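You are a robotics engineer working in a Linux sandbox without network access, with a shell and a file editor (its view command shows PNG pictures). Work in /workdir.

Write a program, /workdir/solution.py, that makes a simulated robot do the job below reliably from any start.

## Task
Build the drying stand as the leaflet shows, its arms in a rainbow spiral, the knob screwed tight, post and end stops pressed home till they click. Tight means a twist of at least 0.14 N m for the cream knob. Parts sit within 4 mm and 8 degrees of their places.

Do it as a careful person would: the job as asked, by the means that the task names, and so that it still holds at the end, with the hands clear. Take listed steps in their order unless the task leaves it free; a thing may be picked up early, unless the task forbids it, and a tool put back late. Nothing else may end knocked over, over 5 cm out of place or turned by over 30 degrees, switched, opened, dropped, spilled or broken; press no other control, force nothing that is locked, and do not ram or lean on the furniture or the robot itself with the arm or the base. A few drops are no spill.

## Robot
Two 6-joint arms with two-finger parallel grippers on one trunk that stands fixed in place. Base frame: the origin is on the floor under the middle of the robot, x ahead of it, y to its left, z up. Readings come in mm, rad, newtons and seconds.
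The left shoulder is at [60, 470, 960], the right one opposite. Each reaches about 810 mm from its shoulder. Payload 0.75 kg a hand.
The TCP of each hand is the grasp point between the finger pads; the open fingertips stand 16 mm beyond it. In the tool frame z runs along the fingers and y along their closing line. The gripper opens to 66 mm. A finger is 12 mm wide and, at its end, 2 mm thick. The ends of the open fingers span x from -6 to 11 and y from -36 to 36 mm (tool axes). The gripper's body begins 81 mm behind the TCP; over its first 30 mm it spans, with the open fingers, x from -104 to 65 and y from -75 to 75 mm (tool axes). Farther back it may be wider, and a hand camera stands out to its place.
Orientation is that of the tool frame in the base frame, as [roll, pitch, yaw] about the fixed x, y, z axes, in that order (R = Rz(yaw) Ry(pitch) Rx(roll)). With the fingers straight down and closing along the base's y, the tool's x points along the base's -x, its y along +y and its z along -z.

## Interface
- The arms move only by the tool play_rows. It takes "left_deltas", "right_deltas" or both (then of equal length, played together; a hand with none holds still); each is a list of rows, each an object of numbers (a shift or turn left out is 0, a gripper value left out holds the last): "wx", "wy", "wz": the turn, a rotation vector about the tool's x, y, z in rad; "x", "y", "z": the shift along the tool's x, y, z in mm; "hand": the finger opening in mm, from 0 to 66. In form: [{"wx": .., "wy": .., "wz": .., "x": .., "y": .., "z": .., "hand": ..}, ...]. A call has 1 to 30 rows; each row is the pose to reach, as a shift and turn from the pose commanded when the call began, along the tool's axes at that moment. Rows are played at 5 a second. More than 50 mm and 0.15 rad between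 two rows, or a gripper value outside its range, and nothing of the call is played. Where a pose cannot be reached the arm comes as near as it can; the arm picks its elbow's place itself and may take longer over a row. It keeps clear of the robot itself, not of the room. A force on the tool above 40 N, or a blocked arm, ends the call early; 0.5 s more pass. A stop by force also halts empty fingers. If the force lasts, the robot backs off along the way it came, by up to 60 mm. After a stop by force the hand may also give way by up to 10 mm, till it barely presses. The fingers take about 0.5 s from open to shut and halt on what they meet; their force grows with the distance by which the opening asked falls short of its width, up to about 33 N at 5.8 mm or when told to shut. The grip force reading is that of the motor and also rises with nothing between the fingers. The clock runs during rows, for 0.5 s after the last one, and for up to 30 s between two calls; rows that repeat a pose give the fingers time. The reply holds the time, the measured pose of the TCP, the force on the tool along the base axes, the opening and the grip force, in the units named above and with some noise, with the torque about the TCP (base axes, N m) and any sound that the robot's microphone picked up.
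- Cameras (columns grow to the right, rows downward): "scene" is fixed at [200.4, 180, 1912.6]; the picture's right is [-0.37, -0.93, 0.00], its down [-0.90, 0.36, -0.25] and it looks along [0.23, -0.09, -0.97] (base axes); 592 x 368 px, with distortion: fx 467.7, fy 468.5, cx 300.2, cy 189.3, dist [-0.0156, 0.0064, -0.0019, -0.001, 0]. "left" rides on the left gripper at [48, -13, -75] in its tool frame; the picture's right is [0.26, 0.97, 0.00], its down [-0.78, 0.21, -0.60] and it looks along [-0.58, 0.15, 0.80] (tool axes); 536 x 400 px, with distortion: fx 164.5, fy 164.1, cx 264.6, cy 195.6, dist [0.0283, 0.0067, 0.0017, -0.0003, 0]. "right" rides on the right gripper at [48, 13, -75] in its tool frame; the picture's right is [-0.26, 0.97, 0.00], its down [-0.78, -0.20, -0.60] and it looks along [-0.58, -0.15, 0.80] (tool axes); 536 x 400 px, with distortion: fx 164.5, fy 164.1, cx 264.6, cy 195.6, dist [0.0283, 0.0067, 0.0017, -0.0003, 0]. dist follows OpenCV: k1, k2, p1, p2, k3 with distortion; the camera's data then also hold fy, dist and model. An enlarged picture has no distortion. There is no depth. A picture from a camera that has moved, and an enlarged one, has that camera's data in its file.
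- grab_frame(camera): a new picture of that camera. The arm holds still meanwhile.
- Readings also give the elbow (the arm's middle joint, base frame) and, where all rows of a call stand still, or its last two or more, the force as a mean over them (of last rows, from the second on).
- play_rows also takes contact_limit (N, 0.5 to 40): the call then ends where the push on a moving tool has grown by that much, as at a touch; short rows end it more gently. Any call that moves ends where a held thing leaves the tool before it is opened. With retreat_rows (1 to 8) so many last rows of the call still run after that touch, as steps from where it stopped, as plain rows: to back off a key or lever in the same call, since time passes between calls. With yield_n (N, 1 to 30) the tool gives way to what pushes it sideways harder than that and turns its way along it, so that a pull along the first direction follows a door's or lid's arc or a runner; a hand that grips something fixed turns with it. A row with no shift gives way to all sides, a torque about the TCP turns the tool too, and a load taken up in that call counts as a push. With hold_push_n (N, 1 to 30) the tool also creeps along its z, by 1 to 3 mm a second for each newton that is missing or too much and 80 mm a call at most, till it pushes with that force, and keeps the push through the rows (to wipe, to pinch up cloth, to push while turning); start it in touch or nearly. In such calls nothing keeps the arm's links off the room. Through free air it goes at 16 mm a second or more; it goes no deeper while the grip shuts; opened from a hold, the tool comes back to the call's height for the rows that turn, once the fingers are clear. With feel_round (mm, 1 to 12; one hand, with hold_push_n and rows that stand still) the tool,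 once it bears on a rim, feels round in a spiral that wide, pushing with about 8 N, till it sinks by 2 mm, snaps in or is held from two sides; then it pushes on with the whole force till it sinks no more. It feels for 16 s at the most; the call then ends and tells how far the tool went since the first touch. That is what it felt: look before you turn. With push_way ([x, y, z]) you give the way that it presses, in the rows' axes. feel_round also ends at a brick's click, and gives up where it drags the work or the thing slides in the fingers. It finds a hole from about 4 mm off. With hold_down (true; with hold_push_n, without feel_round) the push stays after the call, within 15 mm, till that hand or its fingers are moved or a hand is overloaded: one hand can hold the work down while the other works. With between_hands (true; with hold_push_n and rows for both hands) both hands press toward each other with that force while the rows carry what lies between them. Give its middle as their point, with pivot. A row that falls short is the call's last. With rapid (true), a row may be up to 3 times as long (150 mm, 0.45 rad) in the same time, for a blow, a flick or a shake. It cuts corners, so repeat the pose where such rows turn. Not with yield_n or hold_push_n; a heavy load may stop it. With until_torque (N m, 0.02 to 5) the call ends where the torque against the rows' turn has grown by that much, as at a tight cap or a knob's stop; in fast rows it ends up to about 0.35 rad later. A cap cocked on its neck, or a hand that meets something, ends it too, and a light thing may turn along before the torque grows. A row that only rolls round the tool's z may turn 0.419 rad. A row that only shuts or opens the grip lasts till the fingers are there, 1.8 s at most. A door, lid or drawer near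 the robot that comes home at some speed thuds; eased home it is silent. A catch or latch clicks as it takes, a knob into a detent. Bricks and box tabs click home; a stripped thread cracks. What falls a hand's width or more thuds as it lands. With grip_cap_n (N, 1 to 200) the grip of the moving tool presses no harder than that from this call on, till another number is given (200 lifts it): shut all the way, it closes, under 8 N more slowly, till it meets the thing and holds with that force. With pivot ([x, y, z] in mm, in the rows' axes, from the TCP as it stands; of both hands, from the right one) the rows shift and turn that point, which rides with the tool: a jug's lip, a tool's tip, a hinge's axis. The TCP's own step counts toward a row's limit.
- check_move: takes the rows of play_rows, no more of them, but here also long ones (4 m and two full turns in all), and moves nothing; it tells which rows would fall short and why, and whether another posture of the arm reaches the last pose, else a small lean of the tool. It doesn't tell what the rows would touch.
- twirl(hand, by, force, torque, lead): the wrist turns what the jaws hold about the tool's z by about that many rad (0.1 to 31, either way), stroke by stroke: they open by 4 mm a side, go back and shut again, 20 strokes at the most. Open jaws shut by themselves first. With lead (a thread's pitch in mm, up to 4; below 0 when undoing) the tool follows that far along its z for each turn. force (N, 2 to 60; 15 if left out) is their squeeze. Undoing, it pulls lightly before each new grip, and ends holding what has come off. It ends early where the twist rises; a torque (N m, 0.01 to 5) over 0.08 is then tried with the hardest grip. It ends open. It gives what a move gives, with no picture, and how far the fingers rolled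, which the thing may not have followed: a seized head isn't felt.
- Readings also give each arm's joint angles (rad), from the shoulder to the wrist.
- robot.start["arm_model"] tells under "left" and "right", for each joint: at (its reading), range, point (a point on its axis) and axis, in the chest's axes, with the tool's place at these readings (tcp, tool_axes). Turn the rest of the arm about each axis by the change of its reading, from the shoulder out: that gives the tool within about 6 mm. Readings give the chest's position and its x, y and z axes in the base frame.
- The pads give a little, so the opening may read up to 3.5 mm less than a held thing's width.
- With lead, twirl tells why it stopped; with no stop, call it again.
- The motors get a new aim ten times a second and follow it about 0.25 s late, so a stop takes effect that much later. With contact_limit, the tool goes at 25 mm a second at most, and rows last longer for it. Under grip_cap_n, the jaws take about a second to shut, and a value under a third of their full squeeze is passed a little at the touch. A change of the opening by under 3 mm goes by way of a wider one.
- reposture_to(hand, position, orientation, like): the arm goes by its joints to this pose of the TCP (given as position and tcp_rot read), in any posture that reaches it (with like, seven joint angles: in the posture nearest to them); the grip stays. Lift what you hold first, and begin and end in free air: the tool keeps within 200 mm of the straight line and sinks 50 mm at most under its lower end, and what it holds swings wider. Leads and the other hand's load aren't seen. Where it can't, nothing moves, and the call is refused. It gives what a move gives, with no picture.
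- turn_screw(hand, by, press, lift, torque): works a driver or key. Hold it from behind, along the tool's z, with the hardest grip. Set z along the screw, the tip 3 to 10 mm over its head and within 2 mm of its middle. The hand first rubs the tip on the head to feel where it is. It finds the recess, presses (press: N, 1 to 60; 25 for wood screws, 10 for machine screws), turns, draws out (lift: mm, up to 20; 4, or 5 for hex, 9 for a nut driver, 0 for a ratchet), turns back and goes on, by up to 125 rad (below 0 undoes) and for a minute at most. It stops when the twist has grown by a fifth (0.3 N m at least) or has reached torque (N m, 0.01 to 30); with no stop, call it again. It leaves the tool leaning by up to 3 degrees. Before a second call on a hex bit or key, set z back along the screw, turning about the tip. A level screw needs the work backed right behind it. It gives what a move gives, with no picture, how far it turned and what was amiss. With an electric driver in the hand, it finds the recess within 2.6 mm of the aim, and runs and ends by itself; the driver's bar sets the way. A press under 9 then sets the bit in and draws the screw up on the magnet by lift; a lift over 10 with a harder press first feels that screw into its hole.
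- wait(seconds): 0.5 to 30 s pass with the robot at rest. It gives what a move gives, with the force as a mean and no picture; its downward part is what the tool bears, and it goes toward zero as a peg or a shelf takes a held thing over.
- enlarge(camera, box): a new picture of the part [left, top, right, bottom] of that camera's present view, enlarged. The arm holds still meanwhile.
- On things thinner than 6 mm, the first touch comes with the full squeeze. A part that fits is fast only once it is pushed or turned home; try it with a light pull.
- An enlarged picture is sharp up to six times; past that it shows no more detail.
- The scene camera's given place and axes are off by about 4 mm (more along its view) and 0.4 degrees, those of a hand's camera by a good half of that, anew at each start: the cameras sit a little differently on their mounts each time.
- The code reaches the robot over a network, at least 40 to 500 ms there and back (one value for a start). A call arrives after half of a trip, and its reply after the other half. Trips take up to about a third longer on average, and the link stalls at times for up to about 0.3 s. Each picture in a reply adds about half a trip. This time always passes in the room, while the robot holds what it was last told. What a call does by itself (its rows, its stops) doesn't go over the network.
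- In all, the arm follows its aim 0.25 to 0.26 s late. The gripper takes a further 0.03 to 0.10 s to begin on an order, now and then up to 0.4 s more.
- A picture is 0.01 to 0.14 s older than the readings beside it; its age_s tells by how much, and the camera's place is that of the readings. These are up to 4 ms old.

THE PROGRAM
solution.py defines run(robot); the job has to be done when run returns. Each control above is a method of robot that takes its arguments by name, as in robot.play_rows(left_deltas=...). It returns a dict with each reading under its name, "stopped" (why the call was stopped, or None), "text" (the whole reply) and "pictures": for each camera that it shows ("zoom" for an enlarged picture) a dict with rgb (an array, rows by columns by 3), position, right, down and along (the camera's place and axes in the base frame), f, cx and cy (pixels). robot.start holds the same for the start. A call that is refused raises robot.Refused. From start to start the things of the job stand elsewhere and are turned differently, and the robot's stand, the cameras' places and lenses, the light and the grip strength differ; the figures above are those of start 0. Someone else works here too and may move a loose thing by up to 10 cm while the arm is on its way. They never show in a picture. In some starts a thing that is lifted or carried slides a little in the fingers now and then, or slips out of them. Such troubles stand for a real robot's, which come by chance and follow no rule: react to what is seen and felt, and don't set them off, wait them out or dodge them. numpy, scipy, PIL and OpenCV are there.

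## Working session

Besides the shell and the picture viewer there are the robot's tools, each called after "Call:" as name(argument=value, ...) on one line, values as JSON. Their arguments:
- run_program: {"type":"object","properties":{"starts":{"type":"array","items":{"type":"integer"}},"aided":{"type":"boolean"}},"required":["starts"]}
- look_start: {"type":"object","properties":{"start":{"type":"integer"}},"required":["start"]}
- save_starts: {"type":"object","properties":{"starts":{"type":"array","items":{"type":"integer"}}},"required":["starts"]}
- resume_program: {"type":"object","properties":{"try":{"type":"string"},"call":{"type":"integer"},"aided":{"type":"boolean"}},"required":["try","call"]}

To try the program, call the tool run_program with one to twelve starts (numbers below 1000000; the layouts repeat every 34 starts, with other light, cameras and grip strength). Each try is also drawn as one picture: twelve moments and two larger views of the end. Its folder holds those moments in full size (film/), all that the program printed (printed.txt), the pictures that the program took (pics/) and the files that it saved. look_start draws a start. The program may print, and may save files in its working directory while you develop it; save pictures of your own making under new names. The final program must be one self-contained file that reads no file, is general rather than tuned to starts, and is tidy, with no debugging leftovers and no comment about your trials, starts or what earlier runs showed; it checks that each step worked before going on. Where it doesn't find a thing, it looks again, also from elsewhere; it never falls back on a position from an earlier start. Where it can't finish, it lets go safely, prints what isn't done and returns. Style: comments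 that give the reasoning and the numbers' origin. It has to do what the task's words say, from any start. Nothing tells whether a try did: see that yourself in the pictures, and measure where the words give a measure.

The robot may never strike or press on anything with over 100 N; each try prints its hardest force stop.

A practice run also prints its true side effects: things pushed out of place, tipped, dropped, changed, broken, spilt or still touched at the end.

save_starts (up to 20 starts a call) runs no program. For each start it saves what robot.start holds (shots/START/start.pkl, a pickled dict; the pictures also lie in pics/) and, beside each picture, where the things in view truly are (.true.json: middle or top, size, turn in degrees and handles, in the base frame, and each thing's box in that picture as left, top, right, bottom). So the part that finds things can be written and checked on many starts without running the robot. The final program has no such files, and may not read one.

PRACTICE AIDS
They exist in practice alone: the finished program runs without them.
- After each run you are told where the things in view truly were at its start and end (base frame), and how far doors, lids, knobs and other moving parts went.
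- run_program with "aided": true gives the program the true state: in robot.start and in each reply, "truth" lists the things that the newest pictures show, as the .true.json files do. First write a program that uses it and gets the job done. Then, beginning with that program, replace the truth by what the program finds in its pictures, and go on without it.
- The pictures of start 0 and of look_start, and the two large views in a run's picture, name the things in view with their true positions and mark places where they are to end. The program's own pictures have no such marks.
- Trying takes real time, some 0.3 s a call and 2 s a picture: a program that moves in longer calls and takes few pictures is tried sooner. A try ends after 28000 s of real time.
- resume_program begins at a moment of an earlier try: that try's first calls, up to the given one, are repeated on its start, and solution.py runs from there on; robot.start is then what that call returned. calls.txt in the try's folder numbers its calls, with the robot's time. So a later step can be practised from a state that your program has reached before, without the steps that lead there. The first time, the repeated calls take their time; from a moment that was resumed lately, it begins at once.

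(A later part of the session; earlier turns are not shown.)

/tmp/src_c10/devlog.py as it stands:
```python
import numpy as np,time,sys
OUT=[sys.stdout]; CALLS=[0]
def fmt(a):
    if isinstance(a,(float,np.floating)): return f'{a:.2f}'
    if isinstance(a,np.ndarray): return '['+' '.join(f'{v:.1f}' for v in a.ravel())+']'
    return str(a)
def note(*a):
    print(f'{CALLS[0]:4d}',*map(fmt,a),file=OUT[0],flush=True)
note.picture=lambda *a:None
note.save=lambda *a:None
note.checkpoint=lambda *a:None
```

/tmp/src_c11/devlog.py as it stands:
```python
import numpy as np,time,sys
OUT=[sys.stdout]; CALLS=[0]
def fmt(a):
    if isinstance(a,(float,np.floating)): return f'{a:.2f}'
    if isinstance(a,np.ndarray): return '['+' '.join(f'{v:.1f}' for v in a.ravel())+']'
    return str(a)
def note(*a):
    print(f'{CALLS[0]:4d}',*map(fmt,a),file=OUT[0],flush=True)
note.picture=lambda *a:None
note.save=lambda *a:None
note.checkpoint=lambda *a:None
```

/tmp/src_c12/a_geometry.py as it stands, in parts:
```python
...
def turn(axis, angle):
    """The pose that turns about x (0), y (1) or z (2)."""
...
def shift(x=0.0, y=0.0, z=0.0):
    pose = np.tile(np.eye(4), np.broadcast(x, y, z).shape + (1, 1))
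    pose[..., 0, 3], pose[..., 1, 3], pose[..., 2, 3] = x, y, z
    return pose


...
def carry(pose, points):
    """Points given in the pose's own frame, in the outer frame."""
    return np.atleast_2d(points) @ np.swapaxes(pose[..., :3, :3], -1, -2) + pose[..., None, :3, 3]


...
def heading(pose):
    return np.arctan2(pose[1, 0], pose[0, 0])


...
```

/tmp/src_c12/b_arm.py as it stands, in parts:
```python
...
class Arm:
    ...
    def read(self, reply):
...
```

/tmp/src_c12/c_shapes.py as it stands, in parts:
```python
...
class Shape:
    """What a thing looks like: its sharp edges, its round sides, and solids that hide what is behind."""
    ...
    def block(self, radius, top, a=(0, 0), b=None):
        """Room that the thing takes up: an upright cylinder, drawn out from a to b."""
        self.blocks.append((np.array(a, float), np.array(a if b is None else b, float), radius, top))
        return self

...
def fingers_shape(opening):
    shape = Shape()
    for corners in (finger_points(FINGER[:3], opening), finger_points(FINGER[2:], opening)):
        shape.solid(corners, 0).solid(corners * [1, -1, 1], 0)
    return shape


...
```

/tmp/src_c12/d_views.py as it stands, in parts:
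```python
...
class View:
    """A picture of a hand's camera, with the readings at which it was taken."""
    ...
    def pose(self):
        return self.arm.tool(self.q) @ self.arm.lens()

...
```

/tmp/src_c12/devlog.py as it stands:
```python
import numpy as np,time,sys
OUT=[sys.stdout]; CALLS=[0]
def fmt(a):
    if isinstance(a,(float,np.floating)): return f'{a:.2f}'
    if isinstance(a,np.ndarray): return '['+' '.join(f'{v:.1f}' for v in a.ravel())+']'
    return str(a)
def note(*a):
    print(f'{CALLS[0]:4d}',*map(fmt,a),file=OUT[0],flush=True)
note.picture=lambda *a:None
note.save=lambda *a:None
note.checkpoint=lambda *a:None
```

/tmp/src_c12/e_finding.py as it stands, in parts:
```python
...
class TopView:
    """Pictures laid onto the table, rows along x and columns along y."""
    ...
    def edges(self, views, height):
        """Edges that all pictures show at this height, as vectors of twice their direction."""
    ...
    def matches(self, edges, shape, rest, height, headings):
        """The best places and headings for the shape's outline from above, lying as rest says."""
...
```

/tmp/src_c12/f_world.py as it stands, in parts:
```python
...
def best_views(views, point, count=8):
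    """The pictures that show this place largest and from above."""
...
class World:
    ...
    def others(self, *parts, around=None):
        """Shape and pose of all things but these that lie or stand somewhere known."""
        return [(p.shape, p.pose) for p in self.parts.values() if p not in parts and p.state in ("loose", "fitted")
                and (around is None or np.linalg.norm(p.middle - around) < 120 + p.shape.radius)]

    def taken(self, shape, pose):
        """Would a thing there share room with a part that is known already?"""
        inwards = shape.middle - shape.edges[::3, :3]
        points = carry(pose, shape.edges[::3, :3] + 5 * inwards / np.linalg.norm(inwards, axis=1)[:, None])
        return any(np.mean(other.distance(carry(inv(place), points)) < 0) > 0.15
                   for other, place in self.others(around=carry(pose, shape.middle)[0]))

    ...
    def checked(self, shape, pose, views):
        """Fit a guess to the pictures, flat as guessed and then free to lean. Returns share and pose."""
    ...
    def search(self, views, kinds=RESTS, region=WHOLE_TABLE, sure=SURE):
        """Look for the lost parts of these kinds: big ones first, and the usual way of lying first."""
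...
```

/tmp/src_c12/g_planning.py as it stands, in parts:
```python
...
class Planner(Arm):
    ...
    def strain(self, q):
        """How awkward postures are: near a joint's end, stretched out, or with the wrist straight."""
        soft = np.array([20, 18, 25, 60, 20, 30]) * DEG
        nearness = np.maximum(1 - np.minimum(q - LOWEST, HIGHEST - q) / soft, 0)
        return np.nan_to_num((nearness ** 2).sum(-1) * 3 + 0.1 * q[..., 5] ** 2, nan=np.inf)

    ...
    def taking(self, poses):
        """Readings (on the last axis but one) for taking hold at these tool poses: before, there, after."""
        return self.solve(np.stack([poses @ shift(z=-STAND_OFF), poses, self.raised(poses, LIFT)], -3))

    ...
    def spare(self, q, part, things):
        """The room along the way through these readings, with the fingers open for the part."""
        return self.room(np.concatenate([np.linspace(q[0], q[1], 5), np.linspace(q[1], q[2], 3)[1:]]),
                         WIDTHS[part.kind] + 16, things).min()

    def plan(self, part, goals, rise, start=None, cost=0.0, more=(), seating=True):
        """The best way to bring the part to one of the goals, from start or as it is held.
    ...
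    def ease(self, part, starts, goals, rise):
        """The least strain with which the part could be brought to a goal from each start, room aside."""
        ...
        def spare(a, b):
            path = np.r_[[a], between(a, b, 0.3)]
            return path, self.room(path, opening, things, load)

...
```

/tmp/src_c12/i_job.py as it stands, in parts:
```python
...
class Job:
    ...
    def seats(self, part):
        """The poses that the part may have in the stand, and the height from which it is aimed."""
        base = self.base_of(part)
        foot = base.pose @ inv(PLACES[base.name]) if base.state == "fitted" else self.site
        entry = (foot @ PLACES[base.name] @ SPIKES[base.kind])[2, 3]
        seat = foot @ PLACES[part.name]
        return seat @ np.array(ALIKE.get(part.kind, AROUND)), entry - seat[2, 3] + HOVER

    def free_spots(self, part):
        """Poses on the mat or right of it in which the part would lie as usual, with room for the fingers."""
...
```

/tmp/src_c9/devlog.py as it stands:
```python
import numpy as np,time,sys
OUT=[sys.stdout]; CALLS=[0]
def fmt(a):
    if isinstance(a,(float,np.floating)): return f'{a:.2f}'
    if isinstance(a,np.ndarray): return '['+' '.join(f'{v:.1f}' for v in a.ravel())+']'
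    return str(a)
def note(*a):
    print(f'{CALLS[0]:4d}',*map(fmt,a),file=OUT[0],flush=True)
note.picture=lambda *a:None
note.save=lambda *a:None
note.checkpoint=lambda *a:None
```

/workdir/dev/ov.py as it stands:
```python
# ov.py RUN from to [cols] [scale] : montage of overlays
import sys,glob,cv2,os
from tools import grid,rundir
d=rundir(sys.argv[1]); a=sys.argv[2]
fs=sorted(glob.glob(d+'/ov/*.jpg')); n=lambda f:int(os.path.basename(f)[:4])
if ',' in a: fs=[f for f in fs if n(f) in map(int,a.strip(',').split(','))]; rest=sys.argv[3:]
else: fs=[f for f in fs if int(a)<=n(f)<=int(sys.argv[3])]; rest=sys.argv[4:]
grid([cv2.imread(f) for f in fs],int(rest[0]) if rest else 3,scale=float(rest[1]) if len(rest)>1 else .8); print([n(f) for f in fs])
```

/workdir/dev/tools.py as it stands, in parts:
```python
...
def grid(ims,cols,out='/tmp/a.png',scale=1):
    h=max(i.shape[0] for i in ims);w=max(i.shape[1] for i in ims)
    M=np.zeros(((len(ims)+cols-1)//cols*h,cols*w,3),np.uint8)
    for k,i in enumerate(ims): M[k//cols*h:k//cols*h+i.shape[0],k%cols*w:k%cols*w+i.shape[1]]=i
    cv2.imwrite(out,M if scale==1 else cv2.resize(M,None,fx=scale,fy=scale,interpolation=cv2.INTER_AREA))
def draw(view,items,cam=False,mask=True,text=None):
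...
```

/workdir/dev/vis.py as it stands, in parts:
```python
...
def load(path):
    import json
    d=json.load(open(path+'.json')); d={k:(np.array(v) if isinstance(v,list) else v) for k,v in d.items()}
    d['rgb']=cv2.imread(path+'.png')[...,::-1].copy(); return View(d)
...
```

```bash
cd /workdir; grep -v "move \|settle\|stud\|look_at\|hold\|closed" runs/070_start26/log.txt | cut -c1-170 | sed -n 11,70p; echo; grep -v "move \|settle\|stud\|look_at\|hold\|closed" runs/070_start22/log.txt | cut -c1-150 | head -90
```

```text
  65 rejected arm 0.43 [404.6 -68.1 728.4]
  65 rejected arm 0.42 [350.9 392.7 735.8]
  65 rejected arm 0.42 [339.0 -69.4 728.2]
  65 found foot 0.79 [537.2 127.5 736.0] 0.06
  65 found dish 0.88 [460.7 523.4 736.0] 0.10
  65 found red 0.82 [341.0 -71.0 736.0] 0.06
  65 found yellow 0.82 [405.9 -70.0 736.0] 0.07
  65 found blue 0.81 [275.9 -71.9 736.2] 0.04
  65 found purple 0.79 [351.7 390.2 735.8] 0.07
  65 found green 0.78 [399.6 187.5 736.2] 0.08
  65 found orange 0.76 [270.3 358.4 735.9] 0.14
  65 found cradle 0.90 [273.3 142.6 736.2] 0.10
  65 found post 0.78 [271.5 243.6 755.0] 90.16
  65 rejected post 0.63 [274.2 50.5 754.5]
  65 found sleeve 0.75 [500.4 327.1 735.9] 0.04
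  65 found knob 0.56 [541.8 -228.1 733.8] 0.03
  65 found collar 0.61 [456.7 -295.4 732.0] 12.84
  65 found red arm's stop 0.79 [481.3 -104.0 734.9] 0.02
  65 found orange arm's stop 0.78 [541.4 -103.1 734.8] 0.04
  65 found yellow arm's stop 0.75 [470.2 -20.3 734.9] 0.01
  65 found green arm's stop 0.74 [540.5 -53.0 735.0] 0.05
  65 rejected stop 0.53 [448.9 -199.0 734.8]
  65 rejected stop 0.51 [582.9 -214.2 733.2]
  76 rejected stop 0.50 [696.5 207.2 729.4]
  76 rejected stop 0.54 [253.9 124.4 745.8]
  76 rejected stop 0.51 [700.8 196.6 738.3]
  76 rejected stop 0.50 [255.7 150.1 747.0]
  76 rejected stop 0.46 [696.2 203.3 742.1]
  76 rejected stop 0.46 [255.3 157.8 746.7]
  76 rejected stop 0.43 [253.2 184.2 745.6]
  85 rejected stop 0.49 [696.8 206.9 729.2]
  85 rejected stop 0.42 [247.9 563.0 734.2]
  85 rejected stop 0.54 [699.9 196.6 738.6]
  85 rejected stop 0.48 [698.7 200.5 741.2]
  95 found blue arm's stop 0.75 [584.4 -213.8 736.3] 0.01
  95 rejected stop 0.46 [695.9 208.1 729.7]
  95 rejected stop 0.54 [250.5 123.4 742.9]
  95 rejected stop 0.52 [248.3 148.3 741.2]
  95 rejected stop 0.50 [703.2 196.5 738.5]
  95 rejected stop 0.47 [249.9 180.8 742.6]
  95 rejected stop 0.46 [696.0 204.8 743.2]
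 106 rejected stop 0.42 [291.2 226.8 746.8]
 115 rejected stop 0.42 [249.3 563.0 735.1]
 134 found purple arm's stop 0.76 [450.4 -198.8 735.4] 0.01
 135 CHECKPOINT surveyed clock 219.20 real 411
 135 lane [537.2 127.5 392.8 60.3 307.2 -260.9 450.2 -479.0] ['red', 'yellow', 'green', 'blue']
 151 lane [537.2 127.5 392.8 60.3 307.2 -260.9 450.2 -479.0] ['yellow', 'green', 'blue']
 169 lane [537.2 127.5 392.8 60.3 307.2 -260.9 450.2 -479.0] ['green', 'blue']
 169 TROUBLE no place is free for the green
 170 lane [537.2 127.5 392.8 60.3 307.2 -260.9 450.2 -479.0] ['green', 'blue']
 170 TROUBLE no place is free for the green
 170 lane [537.2 127.5 392.8 60.3 307.2 -260.9 450.2 -479.0] ['green', 'blue']
 170 TROUBLE no place is free for the green
 170 lane [537.2 127.5 392.8 60.3 307.2 -260.9 450.2 -479.0] ['green', 'blue']
 170 TROUBLE no place is free for the green
 170 lane [537.2 127.5 392.8 60.3 307.2 -260.9 450.2 -479.0] ['green', 'blue']
 170 TROUBLE no place is free for the green
 170 lane [537.2 127.5 392.8 60.3 307.2 -260.9 450.2 -479.0] ['green', 'blue']
 170 TROUBLE no place is free for the green
 170 lane [537.2 127.5 392.8 60.3 307.2 -260.9 450.2 -479.0] ['green', 'blue']

  65 mount [0.2 -0.5 -0.2 1.5 0.5 -0.3] [0.4 0.4 0.3 1.1 0.8 0.8]
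  65 mount [-0.6 0.3 -0.2 -0.8 2.5 1.2] [0.7 0.6 0.4 1.1 0.9 0.7]
  65 found foot 0.54 [538.0 156.8 728.7] 0.22
  65 found dish 0.78 [585.5 501.1 729.8] 0.93
  65 found red 0.82 [402.3 -121.8 730.0] 1.52
  65 found yellow 0.76 [467.6 -120.9 727.6] 0.98
  65 found green 0.73 [460.5 310.7 731.1] 1.24
  65 found blue 0.71 [303.3 -209.3 730.3] 2.85
  65 found purple 0.50 [400.7 312.2 729.8] 17.35
  65 found orange 0.43 [341.2 260.4 727.1] 3.13
  65 rejected arm 0.42 [395.6 310.2 731.7]
  65 found foot 0.77 [538.2 154.7 736.0] 0.03
  65 found dish 0.89 [587.9 499.8 735.9] 0.07
  65 found yellow 0.84 [466.8 -120.2 736.0] 0.03
  65 found red 0.82 [401.9 -121.0 735.9] 0.11
  65 found green 0.79 [461.6 309.7 736.1] 0.12
  65 found blue 0.77 [303.1 -208.9 736.0] 0.20
  65 found purple 0.74 [396.5 309.0 736.0] 0.29
  65 found cradle 0.76 [334.4 92.5 736.3] 0.12
  65 found post 0.81 [332.8 193.4 754.5] 89.99
  65 rejected post 0.59 [335.1 1.4 754.7]
  65 found sleeve 0.79 [418.6 465.8 735.7] 0.11
  65 found knob 0.71 [631.2 -338.5 733.6] 14.50
  65 rejected knob 0.63 [340.1 258.2 731.6]
  65 rejected knob 0.47 [386.8 -299.8 732.4]
  65 found collar 0.75 [389.0 -302.5 736.1] 0.01
  65 found red arm's stop 0.79 [542.0 -154.1 734.8] 0.00
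  65 found orange arm's stop 0.78 [631.6 -291.3 735.7] 0.03
  65 found yellow arm's stop 0.69 [542.5 -204.0 735.0] 0.01
  65 found green arm's stop 0.64 [600.4 -152.0 735.4] 0.04
  65 found blue arm's stop 0.63 [601.3 -103.5 734.6] 0.02
  65 found purple arm's stop 0.62 [562.3 -95.0 734.7] 0.01
  65 rejected stop 0.44 [758.6 279.6 734.4]
  65 rejected stop 0.42 [339.4 258.8 734.3]
  65 rejected arm 0.49 [329.0 378.9 754.8]
  76 rejected arm 0.47 [340.9 258.2 752.7]
  76 rejected arm 0.43 [340.3 259.1 753.7]
  85 rejected arm 0.46 [331.4 380.3 748.3]
  85 rejected arm 0.45 [340.5 259.0 753.8]
  85 rejected arm 0.44 [340.3 259.1 753.7]
  85 rejected arm 0.43 [340.5 258.9 754.0]
  94 rejected arm 0.46 [340.5 259.0 753.8]
  94 rejected arm 0.46 [331.2 380.3 748.4]
  94 rejected arm 0.44 [340.5 258.9 753.8]
  94 rejected arm 0.43 [340.3 259.1 753.7]
 112 rejected arm 0.47 [331.3 380.0 749.9]
 123 rejected arm 0.49 [275.0 -30.8 752.3]
 123 rejected arm 0.48 [273.0 -9.0 742.6]
 132 rejected arm 0.52 [355.4 104.9 751.4]
 132 rejected arm 0.49 [323.1 162.3 750.8]
 132 rejected arm 0.46 [327.2 109.5 749.7]
 132 rejected arm 0.45 [356.1 91.2 751.7]
 151 CHECKPOINT surveyed clock 257.90 real 497
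 161 rejected arm 0.48 [340.5 258.8 753.0]
 170 rejected arm 0.51 [340.4 259.0 753.4]
 170 rejected arm 0.45 [331.2 379.9 748.4]
 179 rejected arm 0.50 [340.4 259.0 753.4]
 179 rejected arm 0.44 [331.2 380.1 748.5]
 197 rejected arm 0.48 [331.5 379.8 750.4]
 208 rejected arm 0.58 [355.3 103.5 750.6]
 208 rejected arm 0.43 [274.7 -25.3 752.7]
 208 rejected arm 0.42 [275.4 -57.1 751.9]
 217 rejected arm 0.53 [355.3 106.9 751.3]
 217 rejected arm 0.50 [322.5 163.5 750.3]
 217 rejected arm 0.44 [704.0 32.1 742.4]
 217 rejected arm 0.43 [739.6 179.0 735.1]
 226 rejected arm 0.45 [284.6 20.3 746.6]
 226 rejected arm 0.45 [286.3 25.7 739.4]
 226 rejected arm 0.44 [286.2 52.0 740.4]
 235 TROUBLE the orange is nowhere to be seen
 245 rejected arm 0.47 [340.7 258.8 753.0]
 254 rejected arm 0.49 [340.7 258.9 753.2]
 254 rejected arm 0.46 [331.4 380.1 748.4]
 263 rejected arm 0.43 [331.4 380.2 748.5]
 281 rejected arm 0.48 [331.3 380.0 750.1]
 292 rejected arm 0.57 [355.3 104.2 749.1]
 301 rejected arm 0.51 [323.1 162.1 750.7]
 301 rejected arm 0.50 [355.3 103.9 751.1]
 301 rejected arm 0.46 [355.9 91.2 751.3]
 301 rejected arm 0.43 [344.7 -7.0 750.9]
 310 rejected arm 0.45 [284.5 20.2 746.3]
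 310 rejected arm 0.43 [286.4 49.4 740.6]
 319 rejected arm 0.42 [306.7 -329.8 754.0]
 319 TROUBLE the orange is nowhere to be seen
 329 rejected arm 0.46 [340.5 258.8 753.4]
 338 rejected arm 0.48 [340.4 258.9 753.7]
 338 rejected arm 0.47 [331.4 378.5 748.3]
 347 rejected arm 0.44 [331.2 380.1 748.4]
 365 rejected arm 0.48 [331.2 380.1 748.9]
 376 rejected arm 0.57 [355.1 103.7 750.4]
```

```bash
cd /workdir; grep -v "move \|stud" runs/070_start24/log.txt | awk '$1>=1020 && $1<=1046 || $1>=1152 && $1<=1170 || $1>=1250 && $1<=1297' | cut -c1-150 | head -90;  grep "found.*stop\|found knob\|found coll" runs/070_start24/log.txt | head -12
```

```text
1020   look_at red arm's stop 0.61 0.54 [0.5 -0.7 -0.3] [0.2 -0.0 4.2]
1020    centre 0.36 [4.3 2.5 -3.5]
1021    centred 0.44 [4.3 1.3 -3.4]
1022 REPLY  heard: snap
1022   pinched 33.70 [3.5 0.9 -2.7] ['snap']
1024 STEP orange arm's stop
1024 fetch orange arm's stop 2.18 None
1026   look_at orange arm's stop 0.76 0.76 [1.3 -0.9 -1.0] [0.0 -0.1 -0.3]
1028   look_at orange arm's stop 0.51 0.56 [-0.2 0.7 0.5] [-0.2 1.0 -0.6]
1029    settle [-0.7 -1.2 -1.4] [-6.8 -1.2 2.6]
1030   look_at orange arm's stop 0.58 0.65 [-0.3 0.6 0.5] [-0.5 -1.2 -5.5]
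1031   closed 0.00
1032 TROUBLE the fingers missed the orange arm's stop
1033 fetch orange arm's stop 2.24 None
1035   look_at orange arm's stop 0.12 0.12 [1.9 -2.1 3.0] [-0.6 -2.7 0.3]
1035   alone 0.11
1035 TROUBLE the orange arm's stop is not where it was
1044 rejected stop 0.42 [530.5 -293.1 735.8]
1044 found orange arm's stop 0.81 [703.4 -572.3 739.6] 90.00
1044 fetch orange arm's stop None None
1044 TROUBLE the orange arm's stop is out of reach
1044 fetch orange arm's stop None None
1044 TROUBLE the orange arm's stop is out of reach
1044 fetch orange arm's stop None None
1044 TROUBLE the orange arm's stop is out of reach
1044 fetch orange arm's stop None None
1044 TROUBLE the orange arm's stop is out of reach
1044 fetch orange arm's stop None None
1044 TROUBLE the orange arm's stop is out of reach
1044 fetch orange arm's stop None None
1044 TROUBLE the orange arm's stop is out of reach
1044 STEP yellow arm's stop
1044 fetch yellow arm's stop 0.08 None
1046   look_at yellow arm's stop 0.94 0.94 [-0.2 0.3 -1.2] [-0.1 -0.1 -1.3]
1152    enter [-1.5 1.0 -4.7] [0.2 -0.1 -2.0] [-6.7 3.6 1.0]
1153   gap 0.45 2.85
1155 REPLY  heard: thud
1157   look_at blue arm's stop 0.16 0.16 [4.3 -3.0 -1.7] [0.3 -6.3 -0.2]
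1157   alone 0.16
1157 TROUBLE the blue arm's stop is not where it was
1163 on stand blue arm's stop 0.36 [2.5 0.2 -5.8 -0.0 -0.0 -0.0]
1250 TROUBLE the blue arm's stop is nowhere to be seen
1257 on stand blue arm's stop 0.44 [-1.3 0.6 -6.2 0.0 -0.0 -0.0]
1267 rejected stop 0.51 [265.2 -693.7 730.8]
1267 rejected stop 0.48 [264.7 -692.9 739.1]
1267 rejected stop 0.48 [257.2 -691.4 741.3]
1296 found blue arm's stop 0.56 [782.7 -162.9 730.0] 0.00
1296 fetch blue arm's stop None None
1296 TROUBLE the blue arm's stop is out of reach
1296 fetch blue arm's stop None None
1296 TROUBLE the blue arm's stop is out of reach
1296 fetch blue arm's stop None None
1296 TROUBLE the blue arm's stop is out of reach
1296 fetch blue arm's stop None None
1296 TROUBLE the blue arm's stop is out of reach
1296 fetch blue arm's stop None None
1296 TROUBLE the blue arm's stop is out of reach
1296 fetch blue arm's stop None None
1296 TROUBLE the blue arm's stop is out of reach
1296 STEP purple arm's stop
1296 fetch purple arm's stop 0.08 None
  65 found knob 0.81 [589.3 -391.1 735.2] 0.05
  65 found collar 0.81 [459.5 -403.9 735.8] 0.01
  65 found red arm's stop 0.76 [590.5 -266.3 735.0] 0.01
  65 found orange arm's stop 0.76 [622.5 -456.0 729.6] 0.00
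  65 found yellow arm's stop 0.76 [530.0 -315.8 735.0] 0.00
  65 found green arm's stop 0.74 [487.9 -159.8 734.6] 0.01
  65 found blue arm's stop 0.74 [590.9 -216.6 734.8] 0.00
  65 found purple arm's stop 0.74 [530.6 -266.0 734.9] 0.00
  90 found collar 0.69 [343.6 -203.8 736.0] 0.02
1044 found orange arm's stop 0.81 [703.4 -572.3 739.6] 90.00
1296 found blue arm's stop 0.56 [782.7 -162.9 730.0] 0.00
```

```bash
cd /workdir/dev; export PYTHONPATH=$PYTHONPATH:/workdir/src:/workdir/dev; python3 ov.py 070_start24 1026,1028,1030,1153,1157, 3 0.7; grep -v "move \|stud" ../runs/070_start24/log.txt | awk '$1>=1127 && $1<=1153' | cut -c1-110
```

```text
[1026, 1028, 1030, 1153, 1157]
1127 STEP blue arm's stop
1127 fetch blue arm's stop 0.11 None
1130   look_at blue arm's stop 0.92 0.92 [0.4 0.3 -1.6] [-0.0 -0.1 0.1]
1132   look_at blue arm's stop 0.73 0.80 [-0.9 -0.5 1.6] [0.1 -0.4 1.3]
1133    settle [-1.0 0.9 -0.6] [-6.9 -2.8 2.3]
1134   look_at blue arm's stop 0.64 0.66 [0.3 0.3 -0.5] [0.2 0.8 -5.4]
1135   closed 17.80
1137   hold blue arm's stop 0.77 [-1.7 0.0 0.5 0.9 -0.3 -0.3] 17.80
1138 CHECKPOINT blue arm's stop held clock 1700.90 real 2444
1138   lookout [0.0 0.0 19.0]
1138   lookout [20.0 34.6 12.0]
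1140   hold blue arm's stop 0.80 [-0.0 0.7 0.3 -0.1 0.1 0.0] 17.80
1141   base 0.63 0.63 [0.2 1.6 0.8] [0.5 0.1 0.8]
1143   hold blue arm's stop 0.82 [-0.1 -0.1 0.1 0.0 0.0 0.0] 17.80
1144   base 0.52 0.50 [0.4 0.9 0.1] [0.5 0.1 0.8]
1145    enter [0.2 0.4 5.3] [-0.4 -0.7 -1.5] [0.3 0.2 2.9]
1146    enter [0.1 0.5 3.6] [-0.4 -0.8 -1.8] [0.6 -0.1 2.2]
1147    enter [-0.7 -1.3 0.3] [0.4 0.3 -0.8] [-3.7 2.5 -1.0]
1148    enter [0.1 -0.4 0.4] [0.1 0.2 0.0] [0.4 -1.5 0.0]
1149    enter [0.9 -0.9 0.7] [-0.3 0.2 -0.7] [0.8 -1.9 0.9]
1150    enter [-0.1 -0.0 -0.9] [-0.4 0.3 0.1] [5.6 -3.4 0.6]
1151    enter [-1.9 1.2 -2.8] [-0.1 0.0 -1.2] [-2.2 1.8 1.0]
1152    enter [-1.5 1.0 -4.7] [0.2 -0.1 -2.0] [-6.7 3.6 1.0]
1153   gap 0.45 2.85
```

View /tmp/a.png

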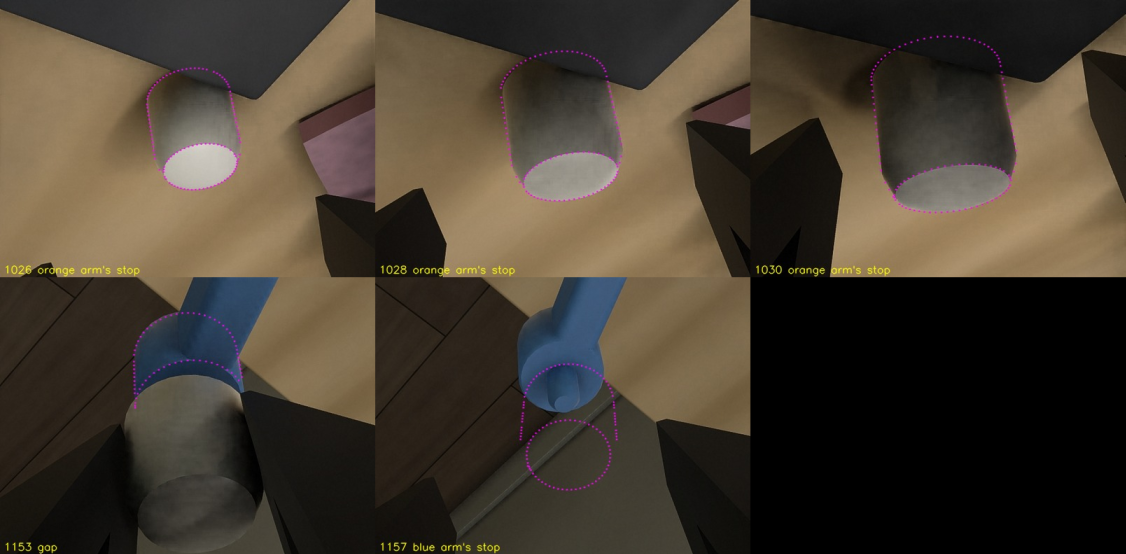

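```bash
cd /workdir; for s in 20 23 24 25 27 28 29 30 31; do echo "== $s"; python3 - <<EOF
import re
L=open('runs/070_start$s/log.txt').read().splitlines()
on=False;cur=None
for l in L:
    if "STEP" in l: on='stop' in l; name=l.split()[2]
    if not on: continue
    if 'lookout' in l and (cur is None): cur=dict(n=l.split()[0],base=[],enter=[],gap='')
    if cur is None: continue
    if ' base ' in l: cur['base'].append(re.search(r'base \S+ (\S+ \[.*?\])',l).group(1))
    if ' enter ' in l: cur['enter'].append(re.findall(r'\[(.*?)\]',l))
    if ' gap ' in l: cur['gap']=l.split('gap')[1]
    if 'seated' in l or 'TROUBLE' in l:
        e=cur['enter']; print(cur['n'],name,cur['base'][-1:],len(e),e[-1][:2] if e else '','gap',cur['gap'],l[5:].strip()[:50]); cur=None
EOF
done
```

```text
== 20
910 red ['0.50 [2.1 -0.7 -0.2]'] 11 ['-1.8 0.3 -7.4', '0.4 0.1 -0.3'] gap  0.51 1.45 seated [-2.8 0.2 0.3 -0.1 0.1 2.6]
952 orange ['0.50 [-0.8 -0.7 -0.8]'] 6 ['0.0 -0.3 -6.0', '0.0 0.0 0.0'] gap  0.51 1.52 seated [0.0 -0.4 0.5 -0.1 -0.0 -1.7]
993 yellow ['0.50 [-0.5 -1.5 -0.4]'] 9 ['0.2 0.1 -7.4', '-0.1 -0.2 0.0'] gap  0.75 -1.83 seated [-0.5 -0.3 0.1 0.2 -0.2 -0.2]
1040 green ['0.40 [1.7 -2.0 -0.4]'] 18 ['-0.6 0.1 -7.3', '-0.8 0.6 -2.4'] gap  0.47 0.79 seated [-0.4 -0.5 -0.8 0.3 0.7 3.8]
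1090 blue ['0.48 [2.6 2.1 -2.0]'] 8 ['0.1 0.1 -6.5', '-0.9 0.2 -1.8'] gap  0.50 -1.21 seated [0.2 0.7 -1.3 -0.7 1.5 0.4]
1138 purple ['0.40 [-0.6 1.8 -2.4]'] 7 ['-0.4 -0.1 -5.5', '0.3 -0.1 -1.7'] gap  0.36 1.90 seated [-1.0 0.5 -0.4 -0.8 1.7 0.9]
== 23
782 red ['0.48 [1.2 1.1 0.4]'] 6 ['0.2 -0.1 -5.3', '0.2 0.5 0.0'] gap  0.50 0.74 seated [0.4 0.4 -0.7 0.0 0.1 0.4]
821 orange ['0.60 [-1.7 1.1 0.1]'] 7 ['-0.5 -0.7 -4.8', '-0.1 0.5 -0.1'] gap  0.51 4.09 seated [-0.2 -0.3 -0.8 0.0 -0.1 0.0]
861 yellow ['0.49 [-2.9 -3.1 -0.7]'] 6 ['0.4 -0.5 -5.5', '0.3 1.3 0.7'] gap  0.55 1.57 seated [0.1 -0.2 -0.2 -0.1 -0.2 0.2]
900 green ['0.49 [0.7 -2.9 -1.3]'] 6 ['-0.6 -0.5 -5.0', '0.1 -1.2 0.4'] gap  0.62 2.88 seated [0.4 0.8 -1.6 1.3 -0.2 0.8]
939 blue ['0.44 [2.2 -0.3 -2.9]'] 5 ['-1.0 0.3 -6.8', '-0.0 0.0 -0.2'] gap  0.40 5.54 seated [-0.8 -1.2 -2.6 2.5 1.3 -0.4]
977 purple ['0.42 [-1.0 -3.9 -2.2]'] 8 ['-0.6 0.2 -4.8', '-0.0 -0.1 0.0'] gap  0.45 4.03 seated [0.3 -0.6 -1.3 2.5 1.9 1.6]
== 24
993 red ['0.48 [1.2 0.6 2.1]'] 9 ['-0.9 0.2 -5.0', '2.1 -0.9 0.4'] gap  0.52 -0.41 seated [-1.0 0.2 -0.4 2.0 -0.4 -0.8]
1055 yellow ['0.53 [-0.6 -3.9 0.0]'] 7 ['1.0 -0.6 -4.8', '-0.2 0.2 -1.8'] gap  0.56 1.32 seated [0.6 0.3 -1.0 0.0 -0.0 1.3]
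1096 green ['0.47 [3.0 -1.6 -0.6]'] 8 ['-1.0 0.5 -7.1', '-0.1 -0.3 0.2'] gap  0.57 0.79 seated [-0.8 -0.7 -0.8 -0.1 0.9 -0.2]
1138 blue ['0.50 [0.4 0.9 0.1]'] 8 ['-1.5 1.0 -4.7', '0.2 -0.1 -2.0'] gap  0.45 2.85 TROUBLE the blue arm's stop is not where it was
1306 purple ['0.41 [0.9 -2.0 0.2]'] 13 ['0.0 -0.3 1.9', '-0.1 0.0 -4.0'] gap  TROUBLE the purple arm's stop doesn't go in
1329 purple ['0.42 [1.0 -1.8 -0.1]'] 30 ['-0.4 -0.2 -3.5', '-0.0 -0.1 -0.0'] gap  TROUBLE the purple arm's stop doesn't go in
1370 purple ['0.51 [1.3 -3.2 -1.0]'] 10 ['0.3 -0.4 -5.4', '0.3 -0.1 -3.1'] gap  0.52 2.95 seated [0.3 -0.4 0.1 -0.9 0.5 -0.2]
== 25
736 red ['0.46 [0.9 -0.7 -0.2]'] 18 ['-0.1 0.3 -5.8', '-1.0 0.5 -2.1'] gap  0.43 1.91 seated [-0.1 0.1 -0.5 -0.0 0.2 1.2]
787 orange ['0.47 [0.3 0.3 -0.1]'] 8 ['-0.6 0.2 -6.5', '-0.0 0.0 -2.1'] gap  0.39 3.38 seated [-0.2 1.0 -0.8 -0.1 0.2 -5.9]
840 yellow ['0.56 [-2.3 0.3 -0.9]'] 9 ['-0.6 -0.1 -7.0', '0.0 0.2 0.0'] gap  0.61 -1.94 seated [-0.4 -0.6 0.3 -0.2 0.2 0.8]
883 green ['0.50 [-2.0 -1.8 0.9]'] 4 ['-0.2 -0.2 -5.4', '0.0 -0.0 0.0'] gap  0.71 2.04 seated [0.7 0.1 -1.3 -0.1 -0.7 7.0]
922 blue ['0.58 [-0.0 -0.7 -0.5]'] 10 ['-0.0 0.0 -6.7', '-0.3 0.1 -0.4'] gap  0.76 -0.22 seated [0.5 0.1 -1.1 0.6 -0.4 -0.2]
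967 purple ['0.49 [-2.2 -0.8 -1.2]'] 8 ['-0.3 0.1 -5.7', '0.1 -0.1 -0.4'] gap  0.52 7.02 TROUBLE the purple arm's stop sits on top of its p
985 purple ['0.45 [-3.2 -0.8 -2.7]'] 8 ['0.1 -0.1 -5.5', '-0.1 -0.0 -0.1'] gap  0.54 5.46 seated [0.4 -0.1 -0.1 2.5 -0.2 -4.0]
== 27
808 red ['0.51 [-0.8 0.2 0.7]'] 12 ['-0.6 -0.7 -6.2', '0.3 0.2 -1.6'] gap  0.53 -0.22 seated [0.5 -0.9 -0.1 0.2 0.1 0.1]
858 orange ['0.46 [1.5 -1.5 0.5]'] 8 ['-0.8 0.4 -5.5', '-1.1 0.3 -2.8'] gap  0.51 0.53 seated [-0.2 0.8 0.0 0.2 -0.1 0.1]
899 yellow ['0.55 [1.8 1.3 0.9]'] 13 ['-0.1 -0.4 -5.4', '-0.4 -0.0 -2.2'] gap  0.57 0.21 seated [-0.3 0.5 -1.0 -0.3 -0.4 0.1]
946 green ['0.56 [-1.4 1.9 -0.5]'] 9 ['1.2 0.5 -5.2', '-0.8 -0.7 -1.3'] gap  0.76 0.82 seated [0.1 -0.1 -0.6 -0.1 -1.0 1.3]
993 blue ['0.50 [-0.7 -1.1 -1.0]'] 4 ['-0.0 -0.5 -5.8', '0.0 0.0 0.0'] gap  0.69 2.56 seated [0.6 0.2 -1.5 1.3 -1.2 -0.1]
1031 purple ['0.27 [1.9 0.0 -1.1]'] 8 ['-0.9 0.3 -5.7', '0.3 -0.1 -1.5'] gap  0.53 2.34 seated [-1.8 -0.5 -0.1 1.4 -1.5 0.4]
== 28
727 red ['0.48 [1.9 0.5 0.5]'] 8 ['0.1 0.1 -5.9', '-0.4 -0.0 -1.1'] gap  0.45 0.74 seated [-0.1 0.3 -0.1 0.0 0.1 -0.5]
767 orange ['0.46 [-0.3 0.9 0.1]'] 13 ['-0.2 0.4 -5.4', '0.3 -0.2 -0.7'] gap  0.72 2.92 seated [1.1 0.4 -1.4 0.1 -0.8 0.2]
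813 yellow ['0.46 [0.4 0.8 -1.3]'] 9 ['0.4 -0.6 -5.8', '0.5 0.6 0.3'] gap  0.54 4.08 seated [-0.4 -0.3 -0.4 0.4 -0.6 3.3]
856 green ['0.50 [-1.3 0.8 -1.2]'] 8 ['0.1 -1.3 -5.2', '0.5 0.1 -0.7'] gap  0.47 6.68 seated [-0.3 0.5 -1.5 1.3 1.3 -0.2]
903 blue ['0.31 [-1.0 -1.7 -3.3]'] 17 ['-1.7 0.1 -5.7', '-2.0 0.6 -3.2'] gap  0.43 -0.42 seated [-0.3 -1.2 0.4 1.3 1.9 0.9]
956 purple ['0.38 [1.4 -3.7 -1.1]'] 4 ['0.4 0.0 2.1', '-0.3 -0.1 -4.6'] gap  TROUBLE the purple arm's stop doesn't go in
969 purple ['0.44 [1.3 -3.2 -0.4]'] 7 ['-0.9 0.3 -6.0', '0.2 -0.0 -2.8'] gap  0.44 3.38 seated [0.4 0.7 -2.3 1.4 2.8 -0.4]
== 29
848 red ['0.49 [0.6 -0.0 -0.6]'] 24 ['0.9 -0.2 -4.5', '-0.9 -0.4 -3.6'] gap  0.46 3.21 seated [0.5 0.1 0.3 -0.0 -0.0 0.0]
905 orange ['0.48 [-0.3 0.2 -0.9]'] 10 ['0.3 0.0 -6.0', '1.6 0.4 0.0'] gap  0.56 0.87 seated [-0.2 0.3 0.1 -0.3 0.0 -1.0]
947 yellow ['0.44 [-1.6 -0.3 0.1]'] 13 ['0.1 0.4 -6.6', '1.0 0.0 0.4'] gap  0.71 1.64 seated [0.5 1.1 -1.5 0.7 -0.5 -0.2]
993 green ['0.48 [-1.9 1.4 -0.5]'] 13 ['-0.5 -0.1 -7.4', '0.2 -0.7 0.2'] gap  0.67 1.07 seated [0.0 0.3 -0.7 1.0 0.3 0.1]
1038 blue ['0.50 [-3.1 0.7 -0.8]'] 9 ['-1.0 -0.8 -5.5', '0.1 0.4 -0.7'] gap  0.37 4.75 seated [1.9 0.3 -2.3 0.1 2.1 0.1]
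1080 purple ['0.48 [-1.3 -2.8 -0.2]'] 13 ['1.5 1.2 -5.0', '-1.2 -0.4 -1.4'] gap  0.42 3.32 seated [1.4 2.4 -2.6 1.4 1.9 -0.4]
== 30
777 red ['0.46 [0.0 1.9 1.5]'] 9 ['-0.6 -0.2 -5.1', '0.5 0.6 -3.1'] gap  0.56 2.86 seated [-0.3 -1.1 -1.0 0.1 -0.0 0.1]
825 orange ['0.51 [-2.6 0.1 -0.2]'] 9 ['-1.5 -0.6 -6.6', '-0.7 0.6 -0.1'] gap  0.57 1.99 seated [-1.6 -1.2 -1.7 -0.9 -0.6 3.4]
868 yellow ['0.47 [-0.6 -3.0 -0.8]'] 6 ['-0.1 -0.0 -5.4', '-0.8 0.7 0.0'] gap  0.57 3.33 seated [0.4 -0.3 -1.1 -0.8 -0.8 -0.7]
912 green ['0.40 [1.8 -0.3 -1.7]'] 7 ['0.4 -0.4 -6.0', '-0.5 -0.1 -0.5'] gap  0.43 2.76 seated [-0.0 -0.3 -0.9 1.4 1.0 -0.2]
955 blue ['0.47 [-1.3 -0.6 -3.6]'] 9 ['-0.4 0.4 -4.9', '-0.1 -0.0 -0.3'] gap  0.45 3.47 seated [0.6 0.1 -0.1 2.3 -0.1 0.2]
997 purple ['0.37 [0.4 -2.2 -1.4]'] 1 ['1.0 1.2 7.1', '-0.5 -0.2 -4.5'] gap  TROUBLE the purple arm's stop doesn't go in
1007 purple ['0.29 [1.0 -2.2 -2.4]'] 11 ['-0.4 -0.5 -5.7', '-0.3 0.1 -4.5'] gap  0.35 3.86 seated [0.5 0.5 -1.8 1.2 3.0 -0.6]
== 31
767 red ['0.46 [1.5 -0.1 0.5]'] 7 ['0.5 -0.8 -0.4', '-0.3 0.1 -4.2'] gap  TROUBLE the red arm's stop doesn't go in
783 red ['0.46 [1.3 -0.0 0.9]'] 18 ['0.6 -0.3 -5.3', '-0.1 -0.6 -1.2'] gap  0.47 4.15 seated [0.4 -0.0 -0.5 0.1 0.1 0.2]
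840 orange ['0.48 [1.2 0.9 0.4]'] 9 ['0.6 0.3 -5.5', '0.6 -0.1 -1.7'] gap  0.42 -0.01 seated [0.1 0.2 -0.6 0.0 0.2 0.3]
883 yellow ['0.56 [-1.4 -0.0 -0.9]'] 6 ['-0.2 -1.2 -5.5', '0.4 0.4 -0.5'] gap  0.66 -0.42 seated [-0.4 -0.2 0.4 -0.1 -0.0 0.2]
922 green ['0.47 [-0.9 -0.5 -3.6]'] 5 ['-0.2 0.3 -5.3', '0.8 -0.1 0.6'] gap  0.68 1.47 seated [-0.1 0.2 -0.0 -1.0 -1.7 -6.0]
961 blue ['0.53 [-0.9 1.3 -4.0]'] 8 ['-0.3 0.4 -6.3', '-1.1 0.5 -0.5'] gap  0.66 3.12 seated [-0.9 0.1 0.1 2.1 -1.6 2.5]
1003 purple ['0.35 [-5.5 -0.1 -1.2]'] 10 ['-1.6 0.9 -6.1', '0.5 -0.2 -1.5'] gap  0.34 3.49 seated [-0.9 -1.4 -2.3 3.0 -0.1 7.8]
```

```bash
cd /workdir/dev; export PYTHONPATH=$PYTHONPATH:/workdir/src:/workdir/dev; cat > /tmp/ck.py <<'EOF'
import pickle,glob,sys,re
from harness import *
from tools import *
np.set_printoptions(precision=1,suppress=True,linewidth=170)
def ck(s,before=9999,run='070'):
    f=sorted(glob.glob(f'/workdir/dev/ck/{run}_start{s}_*.pkl'),key=lambda f:int(f.split('_')[-1][:-4]))
    job=pickle.load(open([x for x in f if int(x.split('_')[-1][:-4])<before][-1],'rb'))[0]
    job.mishaps=(Trouble,ValueError); return job
def mkview(job,rec):
    side,err,mount,d,op,png,items=rec; H={h.side:h for h in job.hands}
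    v=View.__new__(View); v.__dict__.update(d); v.arm=H[side]; v.rgb=cv2.imdecode(png,1); v.fingers=fingers_shape(op); v.screens=[(v.fingers,np.eye(4))]; return v
def views(job,s,name,run='070'): return [mkview(job,r) for r in pickle.load(open(f'/workdir/runs/{run}_start{s}/{name}.pkl','rb'))]
def ovp(s,n,run='070'): return pickle.load(open(f'/workdir/runs/{run}_start{s}/ov/{n:04d}.pkl','rb'))
EOF
cat > /tmp/t.py <<'EOF'
import sys; sys.path.insert(0,'/tmp')
from ck import *
job=ck(26); P=job.parts
P['red'].pose=ovp(26,151)[6][0][1]; P['yellow'].pose=ovp(26,169)[6][0][1]
corners,in_lane=job.lane()
lane = Shape().block(95, 50, corners[-1, :2])
for a, b in itertools.pairwise(corners[:, :2]): lane.block(80, 50, a, b)
job.kept_free = [(lane, shift(z=TABLE_TOP))]
g=P['green']; goals,rise=job.seats(g)
spots,costs=job.free_spots(g); print(len(spots)); e=job.right.ease(g,spots,goals,rise); print(np.isfinite(e).sum())
for k in np.argsort(costs+e)[:200:8]: print(spots[k,:2,3],round(heading(spots[k])/DEG),round(costs[k],1),round(e[k],1))
for h in job.hands:
    holds,dis=GRASPS['arm']; t=h.taking(g.pose@holds); c=h.strain(t).max(-1); ok=np.nonzero(np.isfinite(c))[0]
    sp=np.array([h.spare(t[k],g,job.world.others(g)) for k in ok]); print(h.side,len(ok),(sp>-1).sum(),np.sort(c[ok][sp>-1])[:5])
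    reach = np.linalg.norm(spots[:, :2, 3] - SHOULDER[h.side][:2], axis=1)
    first = np.argsort(costs+e + (np.maximum(reach - 520, 0) / 80) ** 2)[:40]
    print(np.c_[spots[first,:2,3],heading(spots[first])/DEG if 0 else costs[first],e[first]][::5])
    print(h.plan(g,spots[first],LIFT,seating=False))
EOF
python3 /tmp/t.py
```

```text
330
258
[ 557.9 -307.5] -60 1.5 0.3
[ 537.9 -307.8] -60 1.6 0.3
[ 578.7 -367.2] -30 1.5 0.6
[ 578.7 -367.2] -60 1.7 0.3
[ 699.5 -425.6] 180 1.6 0.5
[ 639.5 -426.4] 150 2.0 0.2
[ 640.1 -466.4] 120 1.7 0.5
[ 700.9 -525.6] 150 1.4 0.8
[ 679.3 -405.9] 180 1.9 0.3
[ 598.7 -367. ] -60 1.7 0.6
[ 620.1 -466.7] -30 1.3 1.1
[ 619.5 -426.7] -60 1.5 0.9
[ 599.5 -427. ] -60 1.9 0.5
[ 660.4 -486.1] 120 1.5 1.0
[ 639.5 -426.4] -30 1.0 1.5
[ 600.6 -507. ] 60 2.0 0.4
[ 621.2 -546.7] 90 1.7 0.8
[ 600.1 -467. ] 90 2.2 0.3
[ 581.2 -547.2] 30 2.1 0.5
[ 600.1 -467. ] 30 1.9 0.7
[ 579.3 -407.2] -30 2.1 0.6
[ 600.1 -467. ] -30 1.9 0.8
[ 659.8 -446.1] 120 1.7 1.2
[ 660.1 -466.1] 30 0.8 2.3
[ 641.2 -546.4] 60 1.1 2.0
right 0 0 []
[[ 557.9 -307.5    1.5    0.3]
 [ 578.7 -367.2    1.7    0.3]
 [ 619.3 -406.7    1.5    0.4]
 [ 601.2 -546.9    1.5    0.6]
 [ 518.2 -328.1    1.8    0.5]
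 [ 599.3 -407.     1.7    0.5]
 [ 517.9 -308.1    1.8    0.5]
 [ 579.  -387.2    2.     0.3]]
None
left 132 129 [0. 0. 0. 0. 0.]
[[ 517.9 -308.1    1.8    0.5]
 [ 557.9 -307.5    1.5    0.3]
 [ 577.9 -307.2    2.     0.2]
 [ 538.4 -347.8    2.3    0.3]
 [ 538.7 -367.8    2.3    0.5]
 [ 598.4 -347.     2.2    0.4]
 [ 598.7 -367.     1.7    0.6]
 [ 579.  -387.2    2.     0.3]]
None
```

```bash
cd /workdir/dev; export PYTHONPATH=$PYTHONPATH:/workdir/src:/workdir/dev; sed -n 1,60p tools.py | grep -n "def "; cat > /tmp/t2.py <<'EOF'
import sys; sys.path.insert(0,'/tmp')
from ck import *
job=ck(22,200); P=job.parts; V=views(job,22,'survey_65')
pose=shift(340.5,258.8,736)@turn(2,94*DEG)
near=best_views(V,carry(pose,SHAPES['arm'].middle)[0])
print(job.world.checked(SHAPES['arm'],pose,V)[0], job.world.taken(SHAPES['arm'],pose))
top=TopView(WHOLE_TABLE,job.world.floor)
for rest, height, step, span in RESTS['arm']:
    print([(round(float(s),2),p[:2,3].round().tolist(),round(heading(p)/DEG)) for s,p in top.matches(top.edges(V,height),SHAPES['arm'],rest,height,np.arange(0,span,step)*DEG)[:14]])
grid([draw(v,[(SHAPES['arm'],pose)],mask=False) for v in near[-6:]],3,scale=.7)
EOF
python3 /tmp/t2.py
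```

```text
5:def grid(ims,cols,out='/tmp/a.png',scale=1):
10:def draw(view,items,cam=False,mask=True,text=None):
19:def load_survey(s,run='011'):
27:def revive(rec):
32:def rundir(n): return sorted(glob.glob(f'/workdir/runs/{n}*'))[0]
33:def shot(run,call): return revive(pickle.load(open(f'{rundir(run)}/ov/{int(call):04d}.pkl','rb')))
0.7884659724475098 False
[(0.84, [342.0, 259.0], 96), (0.83, [404.0, -121.0], -90), (0.82, [470.0, -119.0], -90), (0.8, [304.0, -209.0], 99), (0.8, [396.0, 309.0], 90), (0.76, [463.0, 311.0], 93), (0.62, [306.0, -209.0], 114), (0.59, [341.0, 258.0], 108), (0.59, [398.0, 310.0], 105), (0.55, [463.0, 311.0], 105), (0.55, [469.0, -119.0], -102), (0.55, [304.0, -209.0], -102), (0.51, [403.0, -119.0], -102), (0.5, [342.0, 259.0], -87)]
[(0.83, [340.0, 257.0], 96), (0.81, [465.0, -119.0], -90), (0.78, [404.0, -121.0], -90), (0.73, [302.0, -210.0], 99), (0.71, [394.0, 308.0], 90), (0.66, [460.0, 309.0], 93), (0.55, [304.0, -209.0], 114), (0.55, [339.0, 258.0], 108), (0.53, [397.0, 308.0], 105), (0.5, [466.0, -118.0], -48), (0.49, [303.0, -210.0], -111), (0.49, [330.0, 377.0], -87), (0.49, [393.0, 428.0], -90), (0.49, [467.0, -118.0], -105)]
[(0.59, [330.0, 256.0], 93), (0.57, [344.0, 124.0], -90), (0.57, [470.0, -119.0], -90), (0.57, [408.0, -121.0], -90), (0.55, [344.0, 103.0], -90), (0.55, [342.0, 181.0], -90), (0.54, [275.0, 401.0], -90), (0.53, [276.0, 313.0], -90), (0.53, [261.0, 272.0], 90), (0.53, [290.0, -214.0], 102), (0.52, [264.0, 304.0], 93), (0.52, [313.0, 38.0], 90), (0.52, [276.0, 326.0], -90), (0.52, [276.0, 287.0], -90)]
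```

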